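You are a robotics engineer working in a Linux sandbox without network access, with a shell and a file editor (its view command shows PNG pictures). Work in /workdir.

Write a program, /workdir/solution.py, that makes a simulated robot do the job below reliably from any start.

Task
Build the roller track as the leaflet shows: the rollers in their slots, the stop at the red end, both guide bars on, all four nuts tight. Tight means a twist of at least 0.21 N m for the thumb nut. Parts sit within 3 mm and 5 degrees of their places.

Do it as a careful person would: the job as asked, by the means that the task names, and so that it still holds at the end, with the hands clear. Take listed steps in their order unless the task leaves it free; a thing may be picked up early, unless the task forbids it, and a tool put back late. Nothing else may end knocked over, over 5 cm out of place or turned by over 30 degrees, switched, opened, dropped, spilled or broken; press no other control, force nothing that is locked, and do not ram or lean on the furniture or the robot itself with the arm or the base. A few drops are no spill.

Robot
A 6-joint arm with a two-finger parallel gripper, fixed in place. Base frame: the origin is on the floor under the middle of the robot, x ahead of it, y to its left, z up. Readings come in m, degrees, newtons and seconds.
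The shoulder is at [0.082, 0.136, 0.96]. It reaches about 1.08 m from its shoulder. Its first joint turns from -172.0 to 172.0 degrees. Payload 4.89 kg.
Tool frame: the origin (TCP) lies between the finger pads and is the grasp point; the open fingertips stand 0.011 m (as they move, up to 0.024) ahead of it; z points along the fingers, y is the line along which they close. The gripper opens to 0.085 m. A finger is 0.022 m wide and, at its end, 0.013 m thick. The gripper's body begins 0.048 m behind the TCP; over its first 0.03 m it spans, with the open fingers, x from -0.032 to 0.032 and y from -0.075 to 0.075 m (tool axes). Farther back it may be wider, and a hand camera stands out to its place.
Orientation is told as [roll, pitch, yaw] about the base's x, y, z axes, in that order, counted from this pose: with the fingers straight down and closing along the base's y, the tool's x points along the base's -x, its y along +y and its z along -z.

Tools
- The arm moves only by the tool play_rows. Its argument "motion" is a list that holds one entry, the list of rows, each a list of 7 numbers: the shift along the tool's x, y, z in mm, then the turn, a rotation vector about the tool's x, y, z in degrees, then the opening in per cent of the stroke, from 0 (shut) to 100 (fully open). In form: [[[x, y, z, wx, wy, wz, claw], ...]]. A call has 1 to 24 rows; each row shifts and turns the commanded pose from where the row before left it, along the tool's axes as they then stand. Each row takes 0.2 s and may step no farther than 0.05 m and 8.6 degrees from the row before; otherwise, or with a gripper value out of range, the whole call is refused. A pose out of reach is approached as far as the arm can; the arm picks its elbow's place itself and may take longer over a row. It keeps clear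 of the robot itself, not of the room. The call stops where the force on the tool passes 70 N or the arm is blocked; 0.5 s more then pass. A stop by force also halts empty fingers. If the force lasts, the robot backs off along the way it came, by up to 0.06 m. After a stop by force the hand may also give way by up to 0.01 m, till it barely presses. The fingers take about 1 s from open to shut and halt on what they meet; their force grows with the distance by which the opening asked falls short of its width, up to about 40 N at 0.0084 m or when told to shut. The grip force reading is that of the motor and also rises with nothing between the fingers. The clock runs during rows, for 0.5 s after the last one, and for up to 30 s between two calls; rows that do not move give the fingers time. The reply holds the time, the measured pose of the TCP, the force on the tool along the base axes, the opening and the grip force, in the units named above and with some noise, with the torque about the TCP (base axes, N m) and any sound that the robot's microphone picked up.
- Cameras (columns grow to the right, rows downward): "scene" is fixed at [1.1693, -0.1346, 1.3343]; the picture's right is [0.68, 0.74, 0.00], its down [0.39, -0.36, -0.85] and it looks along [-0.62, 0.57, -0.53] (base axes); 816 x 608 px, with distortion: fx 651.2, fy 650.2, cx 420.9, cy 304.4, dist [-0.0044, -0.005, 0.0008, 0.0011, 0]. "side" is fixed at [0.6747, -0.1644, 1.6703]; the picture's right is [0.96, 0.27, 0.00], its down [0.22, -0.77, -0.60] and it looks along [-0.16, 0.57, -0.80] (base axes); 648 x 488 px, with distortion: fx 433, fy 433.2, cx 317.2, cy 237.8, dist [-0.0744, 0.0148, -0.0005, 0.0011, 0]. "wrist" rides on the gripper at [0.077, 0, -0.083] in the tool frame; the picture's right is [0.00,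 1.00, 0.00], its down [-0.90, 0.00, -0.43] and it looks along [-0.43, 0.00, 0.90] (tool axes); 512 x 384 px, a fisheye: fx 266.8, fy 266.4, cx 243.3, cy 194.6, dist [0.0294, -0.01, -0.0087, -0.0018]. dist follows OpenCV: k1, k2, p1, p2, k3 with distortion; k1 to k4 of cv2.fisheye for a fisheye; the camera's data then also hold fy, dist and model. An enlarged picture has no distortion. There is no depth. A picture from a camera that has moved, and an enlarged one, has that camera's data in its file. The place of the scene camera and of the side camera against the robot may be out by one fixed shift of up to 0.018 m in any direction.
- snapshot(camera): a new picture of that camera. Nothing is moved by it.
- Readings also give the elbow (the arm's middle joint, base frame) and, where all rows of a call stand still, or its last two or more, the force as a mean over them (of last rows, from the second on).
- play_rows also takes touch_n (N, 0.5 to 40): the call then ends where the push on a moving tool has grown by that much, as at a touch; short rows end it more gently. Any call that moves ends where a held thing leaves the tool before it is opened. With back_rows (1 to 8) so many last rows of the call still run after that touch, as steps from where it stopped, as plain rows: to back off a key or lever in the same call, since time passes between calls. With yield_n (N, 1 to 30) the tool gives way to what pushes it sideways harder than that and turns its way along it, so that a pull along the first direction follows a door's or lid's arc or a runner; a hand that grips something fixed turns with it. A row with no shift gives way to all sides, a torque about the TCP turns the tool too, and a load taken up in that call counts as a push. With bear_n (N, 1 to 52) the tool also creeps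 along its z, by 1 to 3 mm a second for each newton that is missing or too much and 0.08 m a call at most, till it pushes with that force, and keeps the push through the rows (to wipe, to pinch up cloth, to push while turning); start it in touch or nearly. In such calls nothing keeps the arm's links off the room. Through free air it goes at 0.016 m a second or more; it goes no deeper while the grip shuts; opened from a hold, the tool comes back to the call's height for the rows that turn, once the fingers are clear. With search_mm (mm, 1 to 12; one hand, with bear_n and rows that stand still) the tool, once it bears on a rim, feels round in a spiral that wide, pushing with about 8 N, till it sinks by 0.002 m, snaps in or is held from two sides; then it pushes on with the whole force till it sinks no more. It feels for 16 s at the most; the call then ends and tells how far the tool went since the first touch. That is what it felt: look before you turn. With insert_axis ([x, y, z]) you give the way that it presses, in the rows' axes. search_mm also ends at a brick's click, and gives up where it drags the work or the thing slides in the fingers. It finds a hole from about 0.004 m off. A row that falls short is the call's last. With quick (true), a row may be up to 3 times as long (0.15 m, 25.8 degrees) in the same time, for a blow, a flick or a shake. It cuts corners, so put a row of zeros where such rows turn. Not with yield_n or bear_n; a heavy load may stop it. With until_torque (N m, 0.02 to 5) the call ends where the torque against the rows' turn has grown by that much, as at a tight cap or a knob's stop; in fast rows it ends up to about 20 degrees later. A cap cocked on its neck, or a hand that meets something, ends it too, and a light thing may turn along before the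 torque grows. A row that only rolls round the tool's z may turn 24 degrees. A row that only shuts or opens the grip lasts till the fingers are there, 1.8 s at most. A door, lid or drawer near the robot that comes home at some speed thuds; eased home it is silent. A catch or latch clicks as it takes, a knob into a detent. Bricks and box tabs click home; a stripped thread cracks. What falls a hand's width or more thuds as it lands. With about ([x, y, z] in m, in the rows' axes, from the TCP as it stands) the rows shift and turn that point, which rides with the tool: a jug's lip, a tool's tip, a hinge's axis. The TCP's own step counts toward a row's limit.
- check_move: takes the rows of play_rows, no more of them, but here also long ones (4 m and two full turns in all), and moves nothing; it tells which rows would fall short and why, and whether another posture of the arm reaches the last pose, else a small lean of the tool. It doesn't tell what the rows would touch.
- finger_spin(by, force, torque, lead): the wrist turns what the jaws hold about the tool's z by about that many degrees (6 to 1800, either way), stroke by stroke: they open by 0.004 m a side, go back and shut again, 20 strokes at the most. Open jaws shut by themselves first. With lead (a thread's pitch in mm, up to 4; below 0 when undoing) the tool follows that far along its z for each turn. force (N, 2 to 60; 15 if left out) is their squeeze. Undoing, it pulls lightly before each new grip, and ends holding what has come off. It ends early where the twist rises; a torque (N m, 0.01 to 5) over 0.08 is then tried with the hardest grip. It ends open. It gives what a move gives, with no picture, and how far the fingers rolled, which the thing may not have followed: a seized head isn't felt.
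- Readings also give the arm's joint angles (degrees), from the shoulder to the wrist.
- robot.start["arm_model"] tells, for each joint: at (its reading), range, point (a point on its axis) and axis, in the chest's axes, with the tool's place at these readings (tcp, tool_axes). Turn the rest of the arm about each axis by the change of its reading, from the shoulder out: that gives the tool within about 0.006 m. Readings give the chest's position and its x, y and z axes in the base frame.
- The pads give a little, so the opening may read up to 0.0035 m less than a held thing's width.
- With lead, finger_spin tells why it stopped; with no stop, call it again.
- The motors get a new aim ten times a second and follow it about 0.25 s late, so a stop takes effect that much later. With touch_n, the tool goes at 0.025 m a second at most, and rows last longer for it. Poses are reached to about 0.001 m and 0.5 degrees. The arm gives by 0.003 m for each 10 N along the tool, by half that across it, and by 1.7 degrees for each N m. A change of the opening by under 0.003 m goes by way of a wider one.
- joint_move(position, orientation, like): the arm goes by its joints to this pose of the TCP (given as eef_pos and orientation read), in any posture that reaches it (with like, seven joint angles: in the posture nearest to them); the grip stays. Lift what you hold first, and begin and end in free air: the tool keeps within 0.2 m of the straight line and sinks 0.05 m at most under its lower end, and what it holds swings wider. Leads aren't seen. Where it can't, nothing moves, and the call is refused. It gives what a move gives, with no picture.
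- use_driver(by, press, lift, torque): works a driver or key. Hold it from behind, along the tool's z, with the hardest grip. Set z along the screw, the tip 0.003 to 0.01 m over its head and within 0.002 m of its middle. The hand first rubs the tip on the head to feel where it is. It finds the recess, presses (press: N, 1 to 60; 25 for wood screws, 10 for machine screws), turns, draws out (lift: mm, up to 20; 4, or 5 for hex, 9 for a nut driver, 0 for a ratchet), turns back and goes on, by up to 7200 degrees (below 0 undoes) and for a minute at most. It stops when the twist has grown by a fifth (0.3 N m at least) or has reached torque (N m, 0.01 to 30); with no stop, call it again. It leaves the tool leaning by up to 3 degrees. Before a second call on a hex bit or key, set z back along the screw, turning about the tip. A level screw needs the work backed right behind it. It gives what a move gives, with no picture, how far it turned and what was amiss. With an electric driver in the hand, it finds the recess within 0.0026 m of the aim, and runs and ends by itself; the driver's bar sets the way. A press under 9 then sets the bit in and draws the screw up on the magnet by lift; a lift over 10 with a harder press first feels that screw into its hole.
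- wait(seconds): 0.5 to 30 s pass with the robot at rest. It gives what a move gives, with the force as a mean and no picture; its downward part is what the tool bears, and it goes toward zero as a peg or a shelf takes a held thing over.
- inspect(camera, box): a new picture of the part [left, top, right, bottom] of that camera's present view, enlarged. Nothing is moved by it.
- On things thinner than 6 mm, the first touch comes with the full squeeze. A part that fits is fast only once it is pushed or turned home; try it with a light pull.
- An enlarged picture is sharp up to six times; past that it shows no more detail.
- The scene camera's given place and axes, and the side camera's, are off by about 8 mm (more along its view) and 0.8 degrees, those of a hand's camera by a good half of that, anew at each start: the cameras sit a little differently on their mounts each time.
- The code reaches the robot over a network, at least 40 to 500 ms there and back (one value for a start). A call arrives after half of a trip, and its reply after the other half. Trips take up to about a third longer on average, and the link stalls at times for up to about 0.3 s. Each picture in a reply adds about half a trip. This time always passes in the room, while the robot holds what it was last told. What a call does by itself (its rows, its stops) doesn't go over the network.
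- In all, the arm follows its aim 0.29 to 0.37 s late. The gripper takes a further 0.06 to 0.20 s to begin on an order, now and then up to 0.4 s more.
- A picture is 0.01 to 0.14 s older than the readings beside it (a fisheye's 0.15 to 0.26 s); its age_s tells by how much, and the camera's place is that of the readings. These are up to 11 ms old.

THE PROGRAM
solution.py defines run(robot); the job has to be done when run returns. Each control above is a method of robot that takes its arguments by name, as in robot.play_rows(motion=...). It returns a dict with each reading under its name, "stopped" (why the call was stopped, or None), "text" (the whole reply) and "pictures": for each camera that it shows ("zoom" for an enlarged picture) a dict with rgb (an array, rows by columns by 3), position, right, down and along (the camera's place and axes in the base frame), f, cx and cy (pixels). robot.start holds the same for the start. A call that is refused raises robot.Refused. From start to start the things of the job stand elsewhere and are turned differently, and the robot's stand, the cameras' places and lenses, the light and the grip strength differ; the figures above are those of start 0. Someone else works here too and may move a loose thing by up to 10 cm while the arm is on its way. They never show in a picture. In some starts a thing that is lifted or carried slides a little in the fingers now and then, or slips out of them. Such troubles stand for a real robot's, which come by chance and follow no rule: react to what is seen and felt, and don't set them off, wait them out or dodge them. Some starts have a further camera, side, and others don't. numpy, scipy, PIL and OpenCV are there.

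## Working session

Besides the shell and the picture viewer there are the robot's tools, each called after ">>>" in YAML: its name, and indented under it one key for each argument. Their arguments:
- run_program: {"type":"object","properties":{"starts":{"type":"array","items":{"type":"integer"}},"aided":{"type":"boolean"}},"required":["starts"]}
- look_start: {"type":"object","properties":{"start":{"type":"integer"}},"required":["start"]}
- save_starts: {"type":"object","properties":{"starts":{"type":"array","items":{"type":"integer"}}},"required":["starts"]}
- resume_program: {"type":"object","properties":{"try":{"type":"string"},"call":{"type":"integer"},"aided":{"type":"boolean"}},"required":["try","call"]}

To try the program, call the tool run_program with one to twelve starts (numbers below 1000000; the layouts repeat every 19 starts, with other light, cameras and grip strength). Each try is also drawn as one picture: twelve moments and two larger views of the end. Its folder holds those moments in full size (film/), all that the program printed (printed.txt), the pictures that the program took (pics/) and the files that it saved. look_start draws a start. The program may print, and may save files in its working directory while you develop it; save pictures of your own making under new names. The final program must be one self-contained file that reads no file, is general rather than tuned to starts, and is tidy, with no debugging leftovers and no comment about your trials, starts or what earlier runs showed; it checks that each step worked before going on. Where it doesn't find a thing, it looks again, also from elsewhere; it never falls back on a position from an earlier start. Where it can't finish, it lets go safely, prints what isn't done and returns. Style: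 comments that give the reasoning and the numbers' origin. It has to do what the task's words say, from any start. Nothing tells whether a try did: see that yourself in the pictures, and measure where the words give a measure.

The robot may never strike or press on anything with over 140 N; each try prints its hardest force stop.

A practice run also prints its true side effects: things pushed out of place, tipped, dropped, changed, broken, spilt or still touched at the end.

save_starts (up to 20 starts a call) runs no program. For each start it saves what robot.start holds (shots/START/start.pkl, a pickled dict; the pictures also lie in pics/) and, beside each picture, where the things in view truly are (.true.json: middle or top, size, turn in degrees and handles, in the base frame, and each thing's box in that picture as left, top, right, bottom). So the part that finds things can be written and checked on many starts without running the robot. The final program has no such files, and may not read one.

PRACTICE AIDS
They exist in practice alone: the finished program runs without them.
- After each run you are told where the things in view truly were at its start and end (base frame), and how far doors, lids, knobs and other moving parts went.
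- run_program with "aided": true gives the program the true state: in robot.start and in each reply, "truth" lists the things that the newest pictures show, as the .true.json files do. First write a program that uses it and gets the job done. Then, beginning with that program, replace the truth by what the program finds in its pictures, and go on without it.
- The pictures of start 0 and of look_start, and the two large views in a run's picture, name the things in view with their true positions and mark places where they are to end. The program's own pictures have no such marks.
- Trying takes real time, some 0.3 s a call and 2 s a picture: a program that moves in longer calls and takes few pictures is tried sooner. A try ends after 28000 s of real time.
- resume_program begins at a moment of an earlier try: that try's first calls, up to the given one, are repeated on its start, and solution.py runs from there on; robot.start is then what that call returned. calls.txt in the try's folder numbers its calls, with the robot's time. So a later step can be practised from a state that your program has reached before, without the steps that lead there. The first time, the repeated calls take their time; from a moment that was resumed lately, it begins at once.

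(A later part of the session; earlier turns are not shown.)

```bash
cd /workdir && wc -l src/*.py && cat src/00_head.py src/10_camera.py
```

```text
  153 src/00_head.py
  109 src/10_camera.py
  138 src/20_arm.py
  191 src/25_parts.py
  158 src/30_frame.py
  108 src/40_room.py
  472 src/60_job.py
 1329 total
"""Builds the roller track: eight rollers, the end stop, two guide bars, four thumb nuts.

The wrist camera is first calibrated on the track's frame, which also gives the frame's place.
Each part is then found, looked at again just before the grasp, measured once more in the
hand, set in by touch, and checked in a picture. Lengths are in m, angles in degrees.
"""
import itertools
from dataclasses import dataclass
from functools import cached_property

import cv2
import numpy as np
from scipy import ndimage
from scipy.optimize import least_squares
from scipy.spatial.transform import Rotation

MM = 0.001
UP = np.array([0.0, 0.0, 1.0])
BENCH_HEIGHT = 0.74  # a standard bench; only the first guess of the calibration

# The frame, measured in close pictures. Its axes: origin on the bench under its middle,
# x toward the red end, z up.
SLOT_X = np.arange(-4, 5) * 45 * MM  # eight roller slots, then the stop's
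SLOT_FLOOR = 32 * MM
RAIL_Y, RAIL_HALF_WIDTH, RAIL_HALF_LENGTH, RAIL_TOP = 91 * MM, 11 * MM, 200 * MM, 45 * MM
RAIL_INNER = RAIL_Y - RAIL_HALF_WIDTH
STUD_X, STUD_TOP = 157.5 * MM, 74 * MM
STOP_TOP, BAR_TOP = 74 * MM, 61 * MM  # when they are built in
THREAD_START = 67 * MM  # a nut's foot drops this low on its stud before the thread takes it
CROSS_PIECES = [(-170 * MM, 15 * MM, 5.5 * MM), (0.0, 15 * MM, 5.5 * MM),  # x, half width, top
                (180 * MM, 12 * MM, SLOT_FLOOR)]  # the last is the red one


class Failure(Exception):
    """The job cannot be finished."""


class Mishap(Exception):
    """A step went wrong, and may be begun again."""


# ---------------------------------------------------------------------------- geometry

def unit(vector):
    return vector / np.maximum(np.linalg.norm(vector, axis=-1, keepdims=True), 1e-12)


def wrap(angle):
    return (angle + 180.0) % 360.0 - 180.0


def turn(axis, angle):
    return Rotation.from_rotvec(np.asarray(axis, float) * angle, degrees=True).as_matrix()


def heading(vector):
    return np.degrees(np.arctan2(vector[1], vector[0]))


def level(angle):
    """The level unit vector with this heading."""
    return turn(UP, angle)[:, 0]


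def swing(start, end):
    """The rotation vector of the shortest turn from one direction to another."""
    axis = np.cross(start, end)
    return unit(axis) * np.degrees(np.arctan2(np.linalg.norm(axis), np.dot(start, end)))


def soften(misses, scale):
    """Misses whose squares grow only slowly beyond scale, so that stray points count little."""
    return np.sign(misses) * scale * np.sqrt(np.log1p((misses / scale) ** 2))


class Pose:
    """A place p and axes R (as columns); it maps its own coordinates to the outer ones."""

    def __init__(self, p, R):
        self.p, self.R = np.array(p, float), np.array(R, float)

    def __call__(self, points):
        return np.asarray(points, float) @ self.R.T + self.p

    def __matmul__(self, other):
        return Pose(self(other.p), self.R @ other.R)

    def inverse(self):
        return Pose(-self.R.T @ self.p, self.R.T)

    def local(self, points):
        return (np.asarray(points, float) - self.p) @ self.R

    def shifted(self, shift):
        return Pose(self.p + shift, self.R)

    def raised(self, height):
        return self.shifted(height * UP)

    def nudged(self, step):
        """Shifted (mm) and turned (degrees) along its own axes."""
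        return self @ Pose(np.asarray(step[:3]) * MM, turn(step[3:], 1.0))


ORIGIN = Pose([0, 0, 0], np.eye(3))
FINGERS_DOWN = np.diag([-1.0, 1.0, -1.0])


def tool_axes(yaw, lean=(0.0, 0.0, 0.0)):
    """Fingers down and the camera looking toward yaw, then leaned by a rotation vector."""
    return turn(lean, 1.0) @ turn(UP, yaw) @ FINGERS_DOWN


def lean_toward(direction, angle):
    """The lean that swings the fingertips toward this heading."""
    return np.cross(-UP, level(direction)) * angle


def box(xs, ys, zs):
    return np.array(list(itertools.product(xs, ys, zs)), float)


def rounded_box(half, radius):
    corner = np.asarray(half) - radius + radius * unit(box((0, 1), (0, 1), (0, 1))[1:])
    return np.vstack([signs * corner for signs in box((-1, 1), (-1, 1), (-1, 1))])


def cylinder(radius, half_length, axis):
    """Two rings of points; the axis is x (0) or z (2)."""
    rings = [[radius * np.cos(a), radius * np.sin(a), z] for z in (-half_length, half_length)
             for a in np.arange(32) * np.pi / 16]
    return np.roll(rings, 1 if axis == 0 else 0, axis=1)


# ---------------------------------------------------------------------------- the hand

FULL_OPENING = 85.6 * MM
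FINGER_HALF_WIDTH, FINGER_THICKNESS = 11 * MM, 13 * MM


def tip_reach(opening):
    """How far the fingertips stand ahead of the TCP, found by touching the bench."""
    return np.interp(opening / MM, [0, 15, 30, 43, 60, 85], [23.9, 24.2, 23.6, 22.1, 18.8, 10.8]) * MM


def hand_outline(opening):
    """Convex bodies that cover the hand in the wrist camera's picture, in the tool's axes."""
    inner, tip = opening / 2 / MM, tip_reach(opening) / MM
    finger = box((-11.5, 11.5), (inner - 0.3, inner + 15), (tip - 38, tip + 1))
    knuckle = box((-19, 19), (inner + 4, inner + 34), (tip - 50, tip - 32))
    links = np.vstack([box((-19, 19), (inner + 3, inner + 45), (tip - 45,)), box((-19, 19), (8, 78), (-60,))])
    palm = box((-32, 15), (-40, 40), (-60, -50))
    return [body * [1, side, 1] * MM for body in (finger, knuckle, links) for side in (-1, 1)] + [palm * MM]
# ---------------------------------------------------------------------------- pictures

class View:
    """A picture with its camera; the camera's axes are right, down and along."""

    def __init__(self, picture, tint=(1.0, 1.0, 1.0)):
        self.tint = np.asarray(tint, np.float32)  # the bench's colour, which counts as grey
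        self.tool, self.opening = None, 0.0  # the hand, in a picture of the wrist camera
        self.rgb = np.ascontiguousarray(picture["rgb"])
        axes = np.array([picture["right"], picture["down"], picture["along"]], float).T
        self.stated = Pose(picture["position"], Rotation.from_matrix(axes).as_matrix())
        self.camera = self.stated
        self.focal = np.array([picture["f"], picture.get("fy", picture["f"])])
        self.centre = np.array([picture["cx"], picture["cy"]])
        # The fixed cameras only give a first hint, so their slight distortion is ignored.
        self.fisheye = np.array(picture["dist"]) if picture.get("model") == "fisheye" else None
        self.size = np.array(self.rgb.shape[1::-1])

    def _bend(self, angle):
        return angle * (1 + np.polyval([*self.fisheye[::-1], 0.0], angle ** 2))

    def project(self, points, camera=None):
        seen = (camera or self.camera).local(points)
        flat, depth = seen[..., :2], seen[..., 2:]
        if self.fisheye is None:
            return flat / np.maximum(depth, MM) * self.focal + self.centre
        angle = np.arctan2(np.linalg.norm(flat, axis=-1, keepdims=True), depth)
        return unit(flat) * self._bend(np.minimum(angle, 1.3)) * self.focal + self.centre

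    def flatten(self, pixels):
        """Where the pixels' rays meet the plane one unit ahead of the camera."""
        flat = (np.asarray(pixels, float) - self.centre) / self.focal
        if self.fisheye is None:
            return flat
        radius = np.linalg.norm(flat, axis=-1, keepdims=True)
        angle = radius
        for _ in range(6):
            angle = angle + radius - self._bend(angle)
        return unit(flat) * np.tan(np.minimum(angle, 1.3))

    def rays(self, pixels):
        flat = self.flatten(pixels)
        return unit(np.concatenate([flat, np.ones_like(flat[..., :1])], axis=-1)) @ self.camera.R.T

    def at_height(self, pixels, height):
        rays = self.rays(pixels)
        drop = np.minimum(rays[..., 2:], -0.05)  # rays to the horizon end far away
        return self.camera.p + rays * (height - self.camera.p[2]) / drop

    def inside(self, pixels, margin=2):
        return np.all((pixels >= margin) & (pixels <= self.size - 1 - margin), axis=-1)

    def sees(self, points, margin=2):
        pixels = self.project(points)
        column, row = np.moveaxis(np.clip(np.round(pixels), 0, self.size - 1).astype(int), -1, 0)
        return self.inside(pixels, margin) & ~self.hidden[row, column]

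    @cached_property
    def balanced(self):
        return cv2.GaussianBlur(self.rgb.astype(np.float32), (0, 0), 0.7) / self.tint

    @cached_property
    def hidden(self):
        """Where the hand or the lens's rim covers the picture."""
        mask = np.zeros(self.size[::-1], np.uint8)
        if self.fisheye is not None:
            rows, columns = np.indices(mask.shape)
            mask[np.hypot(columns - self.centre[0], rows - self.centre[1]) > self.focal[0]] = 1
        if self.tool is not None:
            for corners in hand_outline(self.opening):
                self.paint(mask, self.tool(corners))
        return mask > 0

    @cached_property
    def colours(self):
        """Masks by the ratios of red and blue to green, which shade and brightness don't alter."""
        red, green, blue = np.moveaxis(np.log(self.balanced + 6), 2, 0)  # 6 calms dark pixels
        warm, cool = red - green, blue - green
        masks = {"blue": cool - warm > 0.42,
                 "red": warm + 0.6 * cool > 0.45,
                 "yellow": (cool < -0.4) & (warm < -0.29 * cool),
                 "brass": (warm - cool > 0.2) & (cool < -0.12),
                 "paper": (warm > 0.035) & (np.abs(cool) < 0.12),
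                 "grey": np.hypot(warm, cool) < 0.2}
        return {name: mask & ~self.hidden for name, mask in masks.items()}

    def paint(self, mask, corners, value=1):
        """Fills the picture of the convex body with these corners."""
        pixels = np.clip(self.project(corners), -4000, 4000)
        if self.fisheye is not None:  # straight edges bend, so follow them in steps
            ring = corners[cv2.convexHull(pixels.astype(np.float32), returnPoints=False)[:, 0]]
            pixels = self.project(np.linspace(ring, np.roll(ring, -1, axis=0), 9, axis=1))
            cv2.fillPoly(mask, [np.round(pixels.reshape(-1, 2)).astype(np.int32)], value)
        else:
            cv2.fillConvexPoly(mask, cv2.convexHull(np.round(pixels).astype(np.int32)), value)
        return mask

    def cover(self, corners):
        return self.paint(np.zeros(self.size[::-1], np.uint8), corners) > 0


def sample(image, pixels):
    """The image's values at a 2-D array of pixels, interpolated; 0 outside."""
    pixels = np.clip(pixels, -9, 9999).astype(np.float32)
    return cv2.remap(image, pixels[..., 0], pixels[..., 1], cv2.INTER_LINEAR)


def widened(mask, pixels):
    return cv2.dilate(mask.astype(np.uint8), np.ones((2 * pixels + 1,) * 2, np.uint8)) > 0
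```

```bash
cd /workdir && cat src/20_arm.py src/25_parts.py
```

```text
# ---------------------------------------------------------------------------- the arm

def split(R):
    """The yaw and the lean of these tool axes; the inverse of tool_axes."""
    lean = swing(-UP, R[:, 2])
    return heading((turn(lean, -1.0) @ R @ FINGERS_DOWN)[:, 0]), lean


class Arm:
    """Straight moves of the tool, the grip, and pictures of the wrist camera."""

    def __init__(self, robot):
        self.robot, self.claw = robot, 100.0
        self._note(robot.start)
        self.rim = View(robot.start["pictures"]["wrist"])  # the lens, for aiming enlargements
        self.lens = self.pose.inverse() @ self.rim.stated
        self.mount = ORIGIN  # the camera's true pose within its stated one, once calibrated
        self.tint = np.ones(3)
        # The links' lengths, from the joints' axes in the robot's own model.
        model = robot.start["arm_model"]
        points, axes = np.array(model["point"]), np.array(model["axis"])
        self.shoulder = points[0] + robot.start["chest position"]
        self.sideways = (model["tcp"] - points[0]) @ axes[1]
        in_plane = points - np.outer(points @ axes[1], axes[1])
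        self.span = sum(np.linalg.norm(in_plane[i] - in_plane[j]) for i, j in ((1, 3), (3, 4)))
        self.wrist_link = np.linalg.norm(np.cross(points[6] - points[5], axes[6]))
        self.hand_length = (model["tcp"] - points[5]) @ axes[6]

    def _note(self, reply):
        self.reply, self.width = reply, reply["grip_width"]
        self.force = np.array(reply.get("mean force", reply["contact_force"]), float)
        turned = Rotation.from_euler("xyz", reply["orientation"], degrees=True).as_matrix()
        self.pose = Pose(reply["eef_pos"], turned @ FINGERS_DOWN)
        return reply

    def posture(self, pose):
        """The first and the last joint's angle at this pose, and the reach left to spare."""
        wrist = pose([0, 0, -self.hand_length]) - self.shoulder
        radius = max(np.hypot(*wrist[:2]), 2 * self.sideways)
        first = heading(wrist) - np.degrees(np.arcsin(self.sideways / radius))
        link = unit(np.cross(pose.R[:, 2], level(first + 90)))
        inner = wrist - self.sideways * level(first + 90) - self.wrist_link * link
        last = -heading(pose.R.T @ -link)
        return first, last, self.span - np.linalg.norm(inner)

    def reaches(self, pose):
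        """A nearly straight arm moves poorly, so 8 mm of the reach stay unused."""
        _, last, spare = self.posture(pose)
        return spare > 8 * MM and abs(last) < 168

    def within_reach(self, pose):
        """The pose, drawn toward the shoulder as far as the arm needs it."""
        inward = -level(heading(pose.p - self.shoulder))
        for _ in range(3):
            pose = pose.shifted(inward * max(0.0, 10 * MM - self.posture(pose)[2]))
        return pose

    def play(self, steps, **options):
        """Plays steps (mm, degrees) with the present grip; gives why it stopped, or None."""
        rows = [[*map(float, step), float(self.claw)] for step in steps]
        for start in range(0, len(rows), 24):
            if self._note(self.robot.play_rows(motion=[rows[start:start + 24]], **options))["stopped"]:
                break
        return self.reply["stopped"]

    def steps(self, targets, stride):
        """Steps through the targets, turning the way that keeps the last joint in its range."""
        steps, start = [], self.pose
        for target in targets:
            (yaw, lean), (end_yaw, end_lean) = split(start.R), split(target.R)
            (first, last, _), (end_first, end_last, _) = self.posture(start), self.posture(target)
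            by_joints = (end_first - first) - (end_last - last)
            spin = by_joints + wrap(end_yaw - yaw - by_joints)
            angle = np.hypot(spin, np.linalg.norm(end_lean - lean))
            count = int(np.ceil(max(np.linalg.norm(target.p - start.p) / stride, angle / 8, 1e-9)))
            here = start
            for share in np.arange(1, count + 1) / count:
                there = Pose(start.p + share * (target.p - start.p),
                             tool_axes(yaw + share * spin, lean + share * (end_lean - lean)))
                step = here.inverse() @ there
                steps.append([*step.p / MM, *Rotation.from_matrix(step.R).as_rotvec(degrees=True)])
                here = there
            start = target
        return steps

    def move(self, *targets, stride=45 * MM):
        """Moves through free air, and comes to rest."""
        stopped = self.play(self.steps(targets, stride) + [np.zeros(6)] * 2)
        if stopped or np.linalg.norm(self.pose.p - targets[-1].p) > 15 * MM:
            raise Mishap(stopped or "a move fell short")

    def settle(self, target, tolerance=0.3 * MM):
        """The joints stick by about a millimetre, but the readings are true: correct by them."""
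        for _ in range(5):
            miss = target.inverse() @ self.pose
            angle = Rotation.from_matrix(miss.R).magnitude()
            if np.hypot(*miss.p[:2]) < tolerance > abs(miss.p[2]) / 2 and angle * 0.1 < tolerance:
                break
            self.move(target, stride=10 * MM)

    def back_off(self, distance):
        self.move(self.within_reach(self.pose.nudged([0, 0, -distance / MM, 0, 0, 0])), stride=15 * MM)

    def feel(self, target, force):
        """Moves slowly toward the target until the push grows by force; says if it did."""
        return bool(self.play(self.steps([target], 5 * MM), touch_n=force))

    def grip(self, opening):
        self.claw = float(np.clip(100 * opening / FULL_OPENING, 0, 100))
        return self.play([np.zeros(6)] * 3)

    def spin(self, angle, torque):
        """Screws down what is between the fingers; gives why it stopped, and how far it turned."""
        reply = self._note(self.robot.finger_spin(by=angle, force=15, torque=torque, lead=1.0))  # M6
        self.claw = 100 * self.width / FULL_OPENING
        return reply["stopped"], reply["fingers rolled"]

    def _view(self, picture):
        view = View(picture, self.tint)
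        view.camera = view.stated @ self.mount
        view.tool, view.opening = view.stated @ self.lens.inverse(), self.width
        return view

    def picture(self):
        return self._view(self.robot.snapshot(camera="wrist")["pictures"]["wrist"])

    def close_up(self, point, half):
        """An enlarged picture round this point, half so many pixels to each side."""
        pixel = self.rim.project(np.asarray(point), self.pose @ self.lens @ self.mount)
        pixel = np.clip(pixel, half, self.rim.size - half).astype(int)
        area = [int(edge) for edge in (*(pixel - half), *(pixel + half))]
        return self._view(self.robot.inspect(camera="wrist", box=area)["pictures"]["zoom"])

    def vantage(self, point, height, yaw, slant=10.0, lean=0.0):
        """The tool pose whose camera sees the point from this height, slant degrees ahead."""
        R = tool_axes(yaw, lean_toward(yaw, lean))
        camera = point + height * (UP - np.tan(np.radians(slant)) * level(yaw))
        return Pose(camera - R @ self.lens.p, R)
# ---------------------------------------------------------------------------- the parts

@dataclass(eq=False)
class Kind:
    """A kind of part. Its axes: origin in its middle, x along it, z up."""
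    name: str
    colour: str
    body: np.ndarray  # the convex body of that colour
    half: np.ndarray  # half its whole length, width and height
    tips: float  # how high over its middle the fingertips are to grip it
    grips: tuple  # where along it it may be gripped, the best first
    pitch: float  # how far the hand may lean along it,
    roll: float  # and across it


ROLLER = Kind("roller", "blue", cylinder(12.5 * MM, 73 * MM, 0), np.array([98, 12.5, 12.5]) * MM,
              -7 * MM, (0, 20 * MM, 40 * MM, 55 * MM), 30, 16)
STOP = Kind("end stop", "red", rounded_box((78, 7.9, 21), 1.8) * MM, np.array([98, 8, 21]) * MM,
            -2 * MM, (0, 20 * MM, 40 * MM), 30, 24)
# The fingers must come down between two rollers, which lie 45 mm apart.
BAR = Kind("guide bar", "yellow", box((-200, 200), (-10, 10), (-8, 8)) * MM, np.array([200, 10, 8]) * MM,
           -5 * MM, (67.5 * MM, 112.5 * MM), 0, 8)
# A nut is as dark as the frame and the fingers, so it is known by the brass ring in its top.
NUT = Kind("thumb nut", "brass", cylinder(4.5 * MM, 0, 2) + 9 * MM * UP, np.array([14, 14, 9]) * MM,
           -4 * MM, (0,), 50, 0)


def strips(view, colour, height, length, width):
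    """Straight strips of this colour, taken to lie at this height."""
    labels, count = ndimage.label(view.colours[colour])
    found = []
    for label in np.flatnonzero(np.bincount(labels.ravel())[1:] > 120) + 1:
        pixels = np.argwhere(labels == label)[:, ::-1]
        points = view.at_height(pixels[::1 + len(pixels) // 3000], height)[:, :2]
        points = points[np.linalg.norm(points - view.camera.p[:2], axis=1) < 2.5]
        enough = max(40, len(points) // 6)
        while len(points) > enough:  # parts that touch make one patch: peel them off in turn
            best = np.zeros(len(points), bool)
            for angle in range(0, 180, 2):
                across = points @ level(angle)[:2]
                order = np.sort(across)
                start = order[np.argmax(np.searchsorted(order, order + width) - np.arange(len(order)))]
                if np.sum((across >= start) & (across < start + width)) > best.sum():
                    best = (across >= start) & (across < start + width)
            middle = points[best].mean(axis=0)
            axis = np.linalg.svd(points[best] - middle, full_matrices=False)[2][0]
            along, across = (points - middle) @ axis, (points - middle) @ [-axis[1], axis[0]]
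            low, high = np.percentile(along[best], [0.3, 99.7])
            if 0.4 * length < high - low < 1.5 * length and across[best].std() > 3.5 * MM:
                middle += axis * (low + high) / 2
                found.append(Pose([*middle, height], turn(UP, heading(axis))))
            points = points[~best & (np.abs(across) > 0.7 * width)]
    return found


def rings(view, height):
    """Small brass spots at this height in the middle of a grey disc that stands out dark."""
    labels, count = ndimage.label(widened(view.colours["brass"], 1))
    light = view.balanced.mean(axis=2)
    circle = cylinder(1.0, 0, 2)[None, :32]
    found = []
    for label, window in enumerate(ndimage.find_objects(labels), 1):
        pixels = np.argwhere(labels[window] == label)[:, ::-1] + [window[1].start, window[0].start]
        points = view.at_height(pixels, height)
        middle = points.mean(axis=0)
        if not 2 * MM < np.linalg.norm(points - middle, axis=1).max() < 11 * MM:
            continue
        disc, beyond = (view.project(middle + circle * radius * MM) for radius in (9.5, 24))
        darkest, dark = np.percentile(sample(light, disc), [15, 85])
        if (sample(view.colours["grey"] * 1.0, disc).mean() > 0.85 and darkest > 0.5 * dark
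                and np.mean(sample(light, beyond) > 1.15 * dark) > 0.4):
            found.append(middle)
    return found


def sight(view, kind, height):
    """Rough poses of the parts of this kind in a view, if their middles lie at this height."""
    if kind is NUT:
        return [Pose(top - NUT.half[2] * UP, np.eye(3)) for top in rings(view, height + NUT.half[2])]
    return strips(view, kind.colour, height, 2 * kind.body[:, 0].max(), 2.6 * kind.half[1:].max())


def outline_points(view, kind, pose):
    """Points on the rim of the part's colour near where it should be, to a fraction of a pixel."""
    mask = view.colours[kind.colour]
    labels, _ = ndimage.label(mask)
    touched = np.bincount(labels[view.cover(pose(kind.body))], minlength=1)
    touched[0] = 0
    mask = ndimage.binary_fill_holes(np.isin(labels, np.flatnonzero(touched > 0.1 * touched.max())))
    rim = mask & ~ndimage.binary_erosion(mask, border_value=1) & ~widened(view.hidden, 4)
    rim &= view.cover(pose(kind.body + np.sign(kind.body) * [30 * MM, 10 * MM, 0]))
    pixels = np.argwhere(rim)[:, ::-1].astype(float)
    pixels = pixels[view.inside(pixels, 5)]
    pixels = pixels[::1 + len(pixels) // 500]
    if len(pixels) < 20:
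        return np.zeros((0, 2))
    # A mask's rim depends on the colours beside it; the steepest change across it does not.
    soft = cv2.GaussianBlur(mask.astype(np.float32), (0, 0), 2.0)
    outward = -unit(sample(np.dstack(np.gradient(soft)[::-1]), pixels[None])[0])
    steps = np.arange(-2.5, 4.1, 0.5)
    profile = sample(view.balanced, pixels[:, None] + outward[:, None] * steps[:, None])
    profile -= 0.8 * profile.mean(axis=2, keepdims=True)  # grey edges near by must not draw it off
    change = np.linalg.norm(np.gradient(profile, axis=1), axis=2)
    weight = np.maximum(change - 0.7 * change.max(axis=1, keepdims=True), 0) + 1e-6
    return pixels + outward * (weight @ steps / weight.sum(axis=1))[:, None]


def outline_misses(view, flat, kind, pose):
    """How far (mm) the rays through the flattened points pass outside the part's colour."""
    rays = unit(np.column_stack([flat, np.ones(len(flat))]))
    if kind is ROLLER:  # its blue ends at the black caps, on the side that faces the camera
        eye, rays = pose.local(view.camera.p), rays @ view.camera.R.T @ pose.R
        half, radius = kind.body.max(axis=0)[:2]
        slant = np.linalg.norm(rays[:, 1:], axis=1)
        nearest = -(rays[:, 1:] @ eye[1:]) / slant ** 2
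        aside = np.linalg.norm(eye[1:] + nearest[:, None] * rays[:, 1:], axis=1)
        met = nearest - np.sqrt(np.maximum(radius ** 2 - aside ** 2, (0.3 * radius) ** 2)) / slant
        return np.maximum(aside - radius, (np.abs(eye[0] + met * rays[:, 0]) - half) * slant) / MM
    seen = view.camera.local(pose(kind.body))
    ring = cv2.convexHull((seen[:, :2] / np.maximum(seen[:, 2:], 5 * MM)).astype(np.float32),
                          returnPoints=False)[:, 0]
    start = seen[ring]
    normals = unit(np.cross(np.roll(start, -1, axis=0), start))  # of the planes through the rim
    return np.max(rays @ normals.T, axis=1) * np.linalg.norm(seen.mean(axis=0)) / MM


def fit_part(kind, views, guess, spread):
    """The pose whose outline lies on the part's in all the views, or None where none does.

    spread says how far (mm, degrees) the part may be from the guess along its own axes.
    """
    def misses(step, scale):
        pose = guess.nudged(step[:6])
        # A view's points share their errors, so each view counts as about ten measurements.
        found = [soften(outline_misses(view, flat, kind, pose) - step[6], scale) * np.sqrt(10 / len(flat))
                 for view, flat in outlines]
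        return np.concatenate(found + [0.2 * step / spread])

    outlines = [(view, view.flatten(outline_points(view, kind, guess))) for view in views]
    if min(len(flat) for _, flat in outlines) < 20:
        return None
    spread = np.array([*spread, 0.15])  # blur makes the whole outline a little fat or thin
    # Only the ends tell the place along the part, and only from near by: try a range first.
    slides = [np.array([x, 0, 0, 0, 0, 0, 0.0]) for x in np.linspace(-2, 2, 17) * spread[0]]
    fits = []
    for step in sorted(slides, key=lambda step: np.sum(misses(step, 3.0)[:-7] ** 2))[:2]:
        for scale in (3.0, 1.0, 0.4):
            result = least_squares(misses, step, args=(scale,), max_nfev=25, x_scale=spread)
            step = result.x
        fits.append((result.cost, len(fits), step))
    pose = guess.nudged(min(fits)[2][:6])
    for view, flat in outlines:
        place = view.cover(pose(kind.body)) & ~view.hidden
        on_outline = np.mean(np.abs(outline_misses(view, flat, kind, pose)) < 1.5)
        if place.sum() < 100 or view.colours[kind.colour][place].mean() < 0.6 or on_outline < 0.5:
            return None
    return pose


def slide_to_hole(view, bar):
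    """The bar slid along itself so that a hole lies where this view shows one, or None.

    Its ends are too far apart for one close picture, and the holes are what has to fit.
    """
    nearest = np.sign(bar.local(view.camera.p)[0]) * STUD_X
    xs, ys = np.meshgrid(nearest + np.arange(-30, 30, 0.25) * MM, np.arange(-7, 7.1, 0.25) * MM)
    points = bar(np.dstack([xs, ys, np.full_like(xs, BAR.half[2])]))
    pixels, seen = view.project(points), view.sees(points)
    colour = sample(view.balanced, pixels)
    yellow = colour[..., 1] - colour[..., 2]  # low in the hole's shade and in what shows through it
    labels, count = ndimage.label(seen & (yellow < 0.6 * np.median(yellow[seen]))) if seen.any() else (0, 0)
    for label in range(1, count + 1):
        low, high = xs[labels == label].min(), xs[labels == label].max()
        if 6 * MM < high - low < 9.5 * MM and np.ptp(ys[labels == label]) < 10 * MM:
            return bar.shifted(((low + high) / 2 - nearest) * bar.R[:, 0])
    return None


def slide_to_ring(view, nut):
    """The nut slid across itself so that its brass ring lies where this view shows it, or None."""
    step = 0.15 * MM
    xs, ys = np.meshgrid(*[np.arange(-110, 111) * step] * 2)
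    colour = np.log(sample(view.balanced, view.project(nut(np.dstack([xs, ys, 0 * xs + NUT.half[2]])))) + 6)
    brass = np.clip((colour[..., 0] - colour[..., 2]) / 0.4, 0, 1)
    radius = np.hypot(xs, ys)[65:-65, 65:-65] / MM
    # The bore shows more or less of its brass wall, so only the ring's outer rim is matched.
    ring, beyond = (3.3 < radius) & (radius < 4.5), (4.5 <= radius) & (radius < 6.5)
    match = cv2.matchTemplate(brass, (ring / ring.sum() - beyond / beyond.sum()).astype(np.float32), cv2.TM_CCORR)
    _, best, _, at = cv2.minMaxLoc(match)
    log("ring", best)  # DEV
    return Pose(nut([*(np.array(at) - 65) * step, 0]), nut.R) if best > 0.3 else None
```

```bash
cd /workdir && cat src/40_room.py
```

```text
# ---------------------------------------------------------------------------- what is in the way

LEAFLET_SIZE, LEAFLET_LEAN = np.array([0.42, 0.297]), 26.0  # an A3 sheet on a stand


def grid(xs, ys, z, spacing):
    """Points all over a level rectangle."""
    lines = [np.linspace(low, high, 2 + int((high - low) / spacing)) for low, high in (xs, ys)]
    return box(*lines, (z,))


def on_sheet(sheet, eye, rays):
    """How far inside the leaflet's rim these rays from the eye meet its plane."""
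    eye, rays = sheet.local(eye), rays @ sheet.R
    met = eye[:2] - rays[:, :2] * eye[2] / np.minimum(rays[:, 2:], -0.01)
    return np.min(LEAFLET_SIZE / 2 - np.abs(met), axis=1)


def find_leaflet(views, frame):
    """The pose of the sheet that best covers the paper in the views, or None where none does."""
    def sheet(x):
        foot = frame.nudged([x[0], x[1], 0, 0, 0, x[2]]).nudged([0, 0, 0, 90 - LEAFLET_LEAN, 0, 0])
        return foot.nudged([0, LEAFLET_SIZE[1] / 2 / MM, 0, 0, 0, 0])

    def covered(x, blur):
        depth = np.concatenate([on_sheet(sheet(x), view.camera.p, ray) for view, ray in zip(views, rays)])
        return 0.5 + 0.5 * np.tanh(depth / blur)

    rays, paper = [], []
    for view in views:
        mask = ndimage.binary_opening(view.colours["paper"], iterations=2)
        pixels = np.argwhere(~view.hidden[::4, ::4])[:, ::-1] * 4
        rays.append(view.rays(pixels))
        paper.append(ndimage.binary_fill_holes(widened(mask, 1))[pixels[:, 1], pixels[:, 0]])
    paper, x = np.concatenate(paper), [0.0, 300.0, 0.0]  # it is sought behind the frame
    for blur in (60 * MM, 20 * MM, 6 * MM):
        x = least_squares(lambda x: covered(x, blur) - paper, x).x
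    inside = covered(x, MM) > 0.5
    return sheet(x) if inside.sum() > 200 and paper[inside].mean() > 0.4 else None


def find_bench_end(view, frame):
    """Where along the frame the bench's colour gives way to the wall's, beyond the plain end."""
    xs = np.arange(-0.8, -0.4, 2 * MM)
    points = frame(box(xs, np.arange(-0.1, 0.35, 5 * MM), (0,)).reshape(len(xs), -1, 3))
    colour = np.log(sample(view.balanced, view.project(points)) + 6)
    hue, seen = colour[..., 2] - colour[..., 0], view.sees(points)
    steps = np.abs(hue[:-4] - hue[4:]) > 0.04
    both = seen[:-4] & seen[4:]
    across = np.sum(steps & both, axis=1) / np.maximum(both.sum(axis=1), 30)
    return xs[2 + np.argmax(across)]  # only the bench's end runs right across


def top_of(kind, pose):
    """Points all over the top of the box round a part."""
    corners = pose(box(*np.outer(kind.half, (-1, 1))))
    flat = Pose(pose.p, turn(UP, heading(pose.R[:, 0])))
    high = flat.local(corners).max(axis=0)
    return flat(grid((-high[0], high[0]), (-high[1], high[1]), high[2], 4 * MM))


def clearance(points, opening):
    """The gap between the hand and points in the tool's axes; negative where they are inside.

    Each block of the hand reaches back without end, which covers its way in as well.
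    """
    inner, tip = opening / 2 / MM, tip_reach(opening) / MM
    blocks = np.array([(-11, 11, inner, inner + 13, tip),  # x from, x to, y from, y to, z to
                       (-19, 19, 0, inner + 38, tip - 32),  # the fingers' links, found by touch
                       (-19, 19, 0, 72, -36),  # their knuckles
                       (-41, 41, 0, 45, -45),  # the palm
                       (-62, 0, 0, 28, -62),  # the plug at the side
                       (0, 108, 0, 20, -66)]) * MM  # the camera
    x, y, z = points[:, :1], np.abs(points[:, 1:2]), points[:, 2:]
    gaps = [blocks[:, 0] - x, x - blocks[:, 1], blocks[:, 2] - y, y - blocks[:, 3], z - blocks[:, 4]]
    return np.max(gaps, axis=0).min(initial=1.0)


@dataclass
class Grasp:
    tool: Pose
    opening: float
    cost: float


def grasps(kind, part, bench):
    """The ways to grip a part, the plainest first."""
    found = []
    width = 2 * kind.half[1]
    yaws = range(0, 360, 15) if kind is NUT else (0, 180)
    pitches = [pitch for pitch in range(-15, 51, 5) if abs(pitch) <= kind.pitch]  # below 0 the camera dips
    rolls = [roll for roll in range(-24, 25, 8) if abs(roll) <= kind.roll]
    # The camera stands on the tool's +x side, and there a bar's nearer hole is to be.
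    shifts = [(side * grip, rank) for rank, grip in enumerate(kind.grips)
              for side in ((-1,) if kind is BAR or grip == 0 else (-1, 1))]
    for yaw, pitch, roll, (shift, rank), gap in itertools.product(yaws, pitches, rolls, shifts, (6, 3)):
        R = part.R @ turn(UP, yaw) @ FINGERS_DOWN @ turn((0, 1, 0), pitch) @ turn((1, 0, 0), roll)
        opening = width + 2 * gap * MM + (kind is STOP) * kind.half[2] * np.sin(np.radians(abs(roll)))
        # The tool's axis passes through the middle of what the pads hold: a roller's axle.
        pivot = 0.0 if kind is ROLLER else (kind.half[2] + kind.tips) / 2
        along = part.R @ turn(UP, yaw)[:, 0] * shift
        tips = part([0, 0, pivot]) + along + (pivot - kind.tips) / np.cos(np.radians(pitch)) * R[:, 2]
        lowest = tips[2] - abs(R[2, 0]) * FINGER_HALF_WIDTH - abs(R[2, 1]) * (opening / 2 + FINGER_THICKNESS)
        short = max(0.0, bench + 2.5 * MM - lowest) / -R[2, 2]
        if short < (3.5 * MM if kind is ROLLER else 12 * MM):
            cost = rank + abs(pitch) / 6 + abs(roll) / 3 + (6 - gap) / 2 + short / MM / 2
            found.append(Grasp(Pose(tips - (tip_reach(opening) + short) * R[:, 2], R), opening, cost))
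    return sorted(found, key=lambda grasp: grasp.cost)
```

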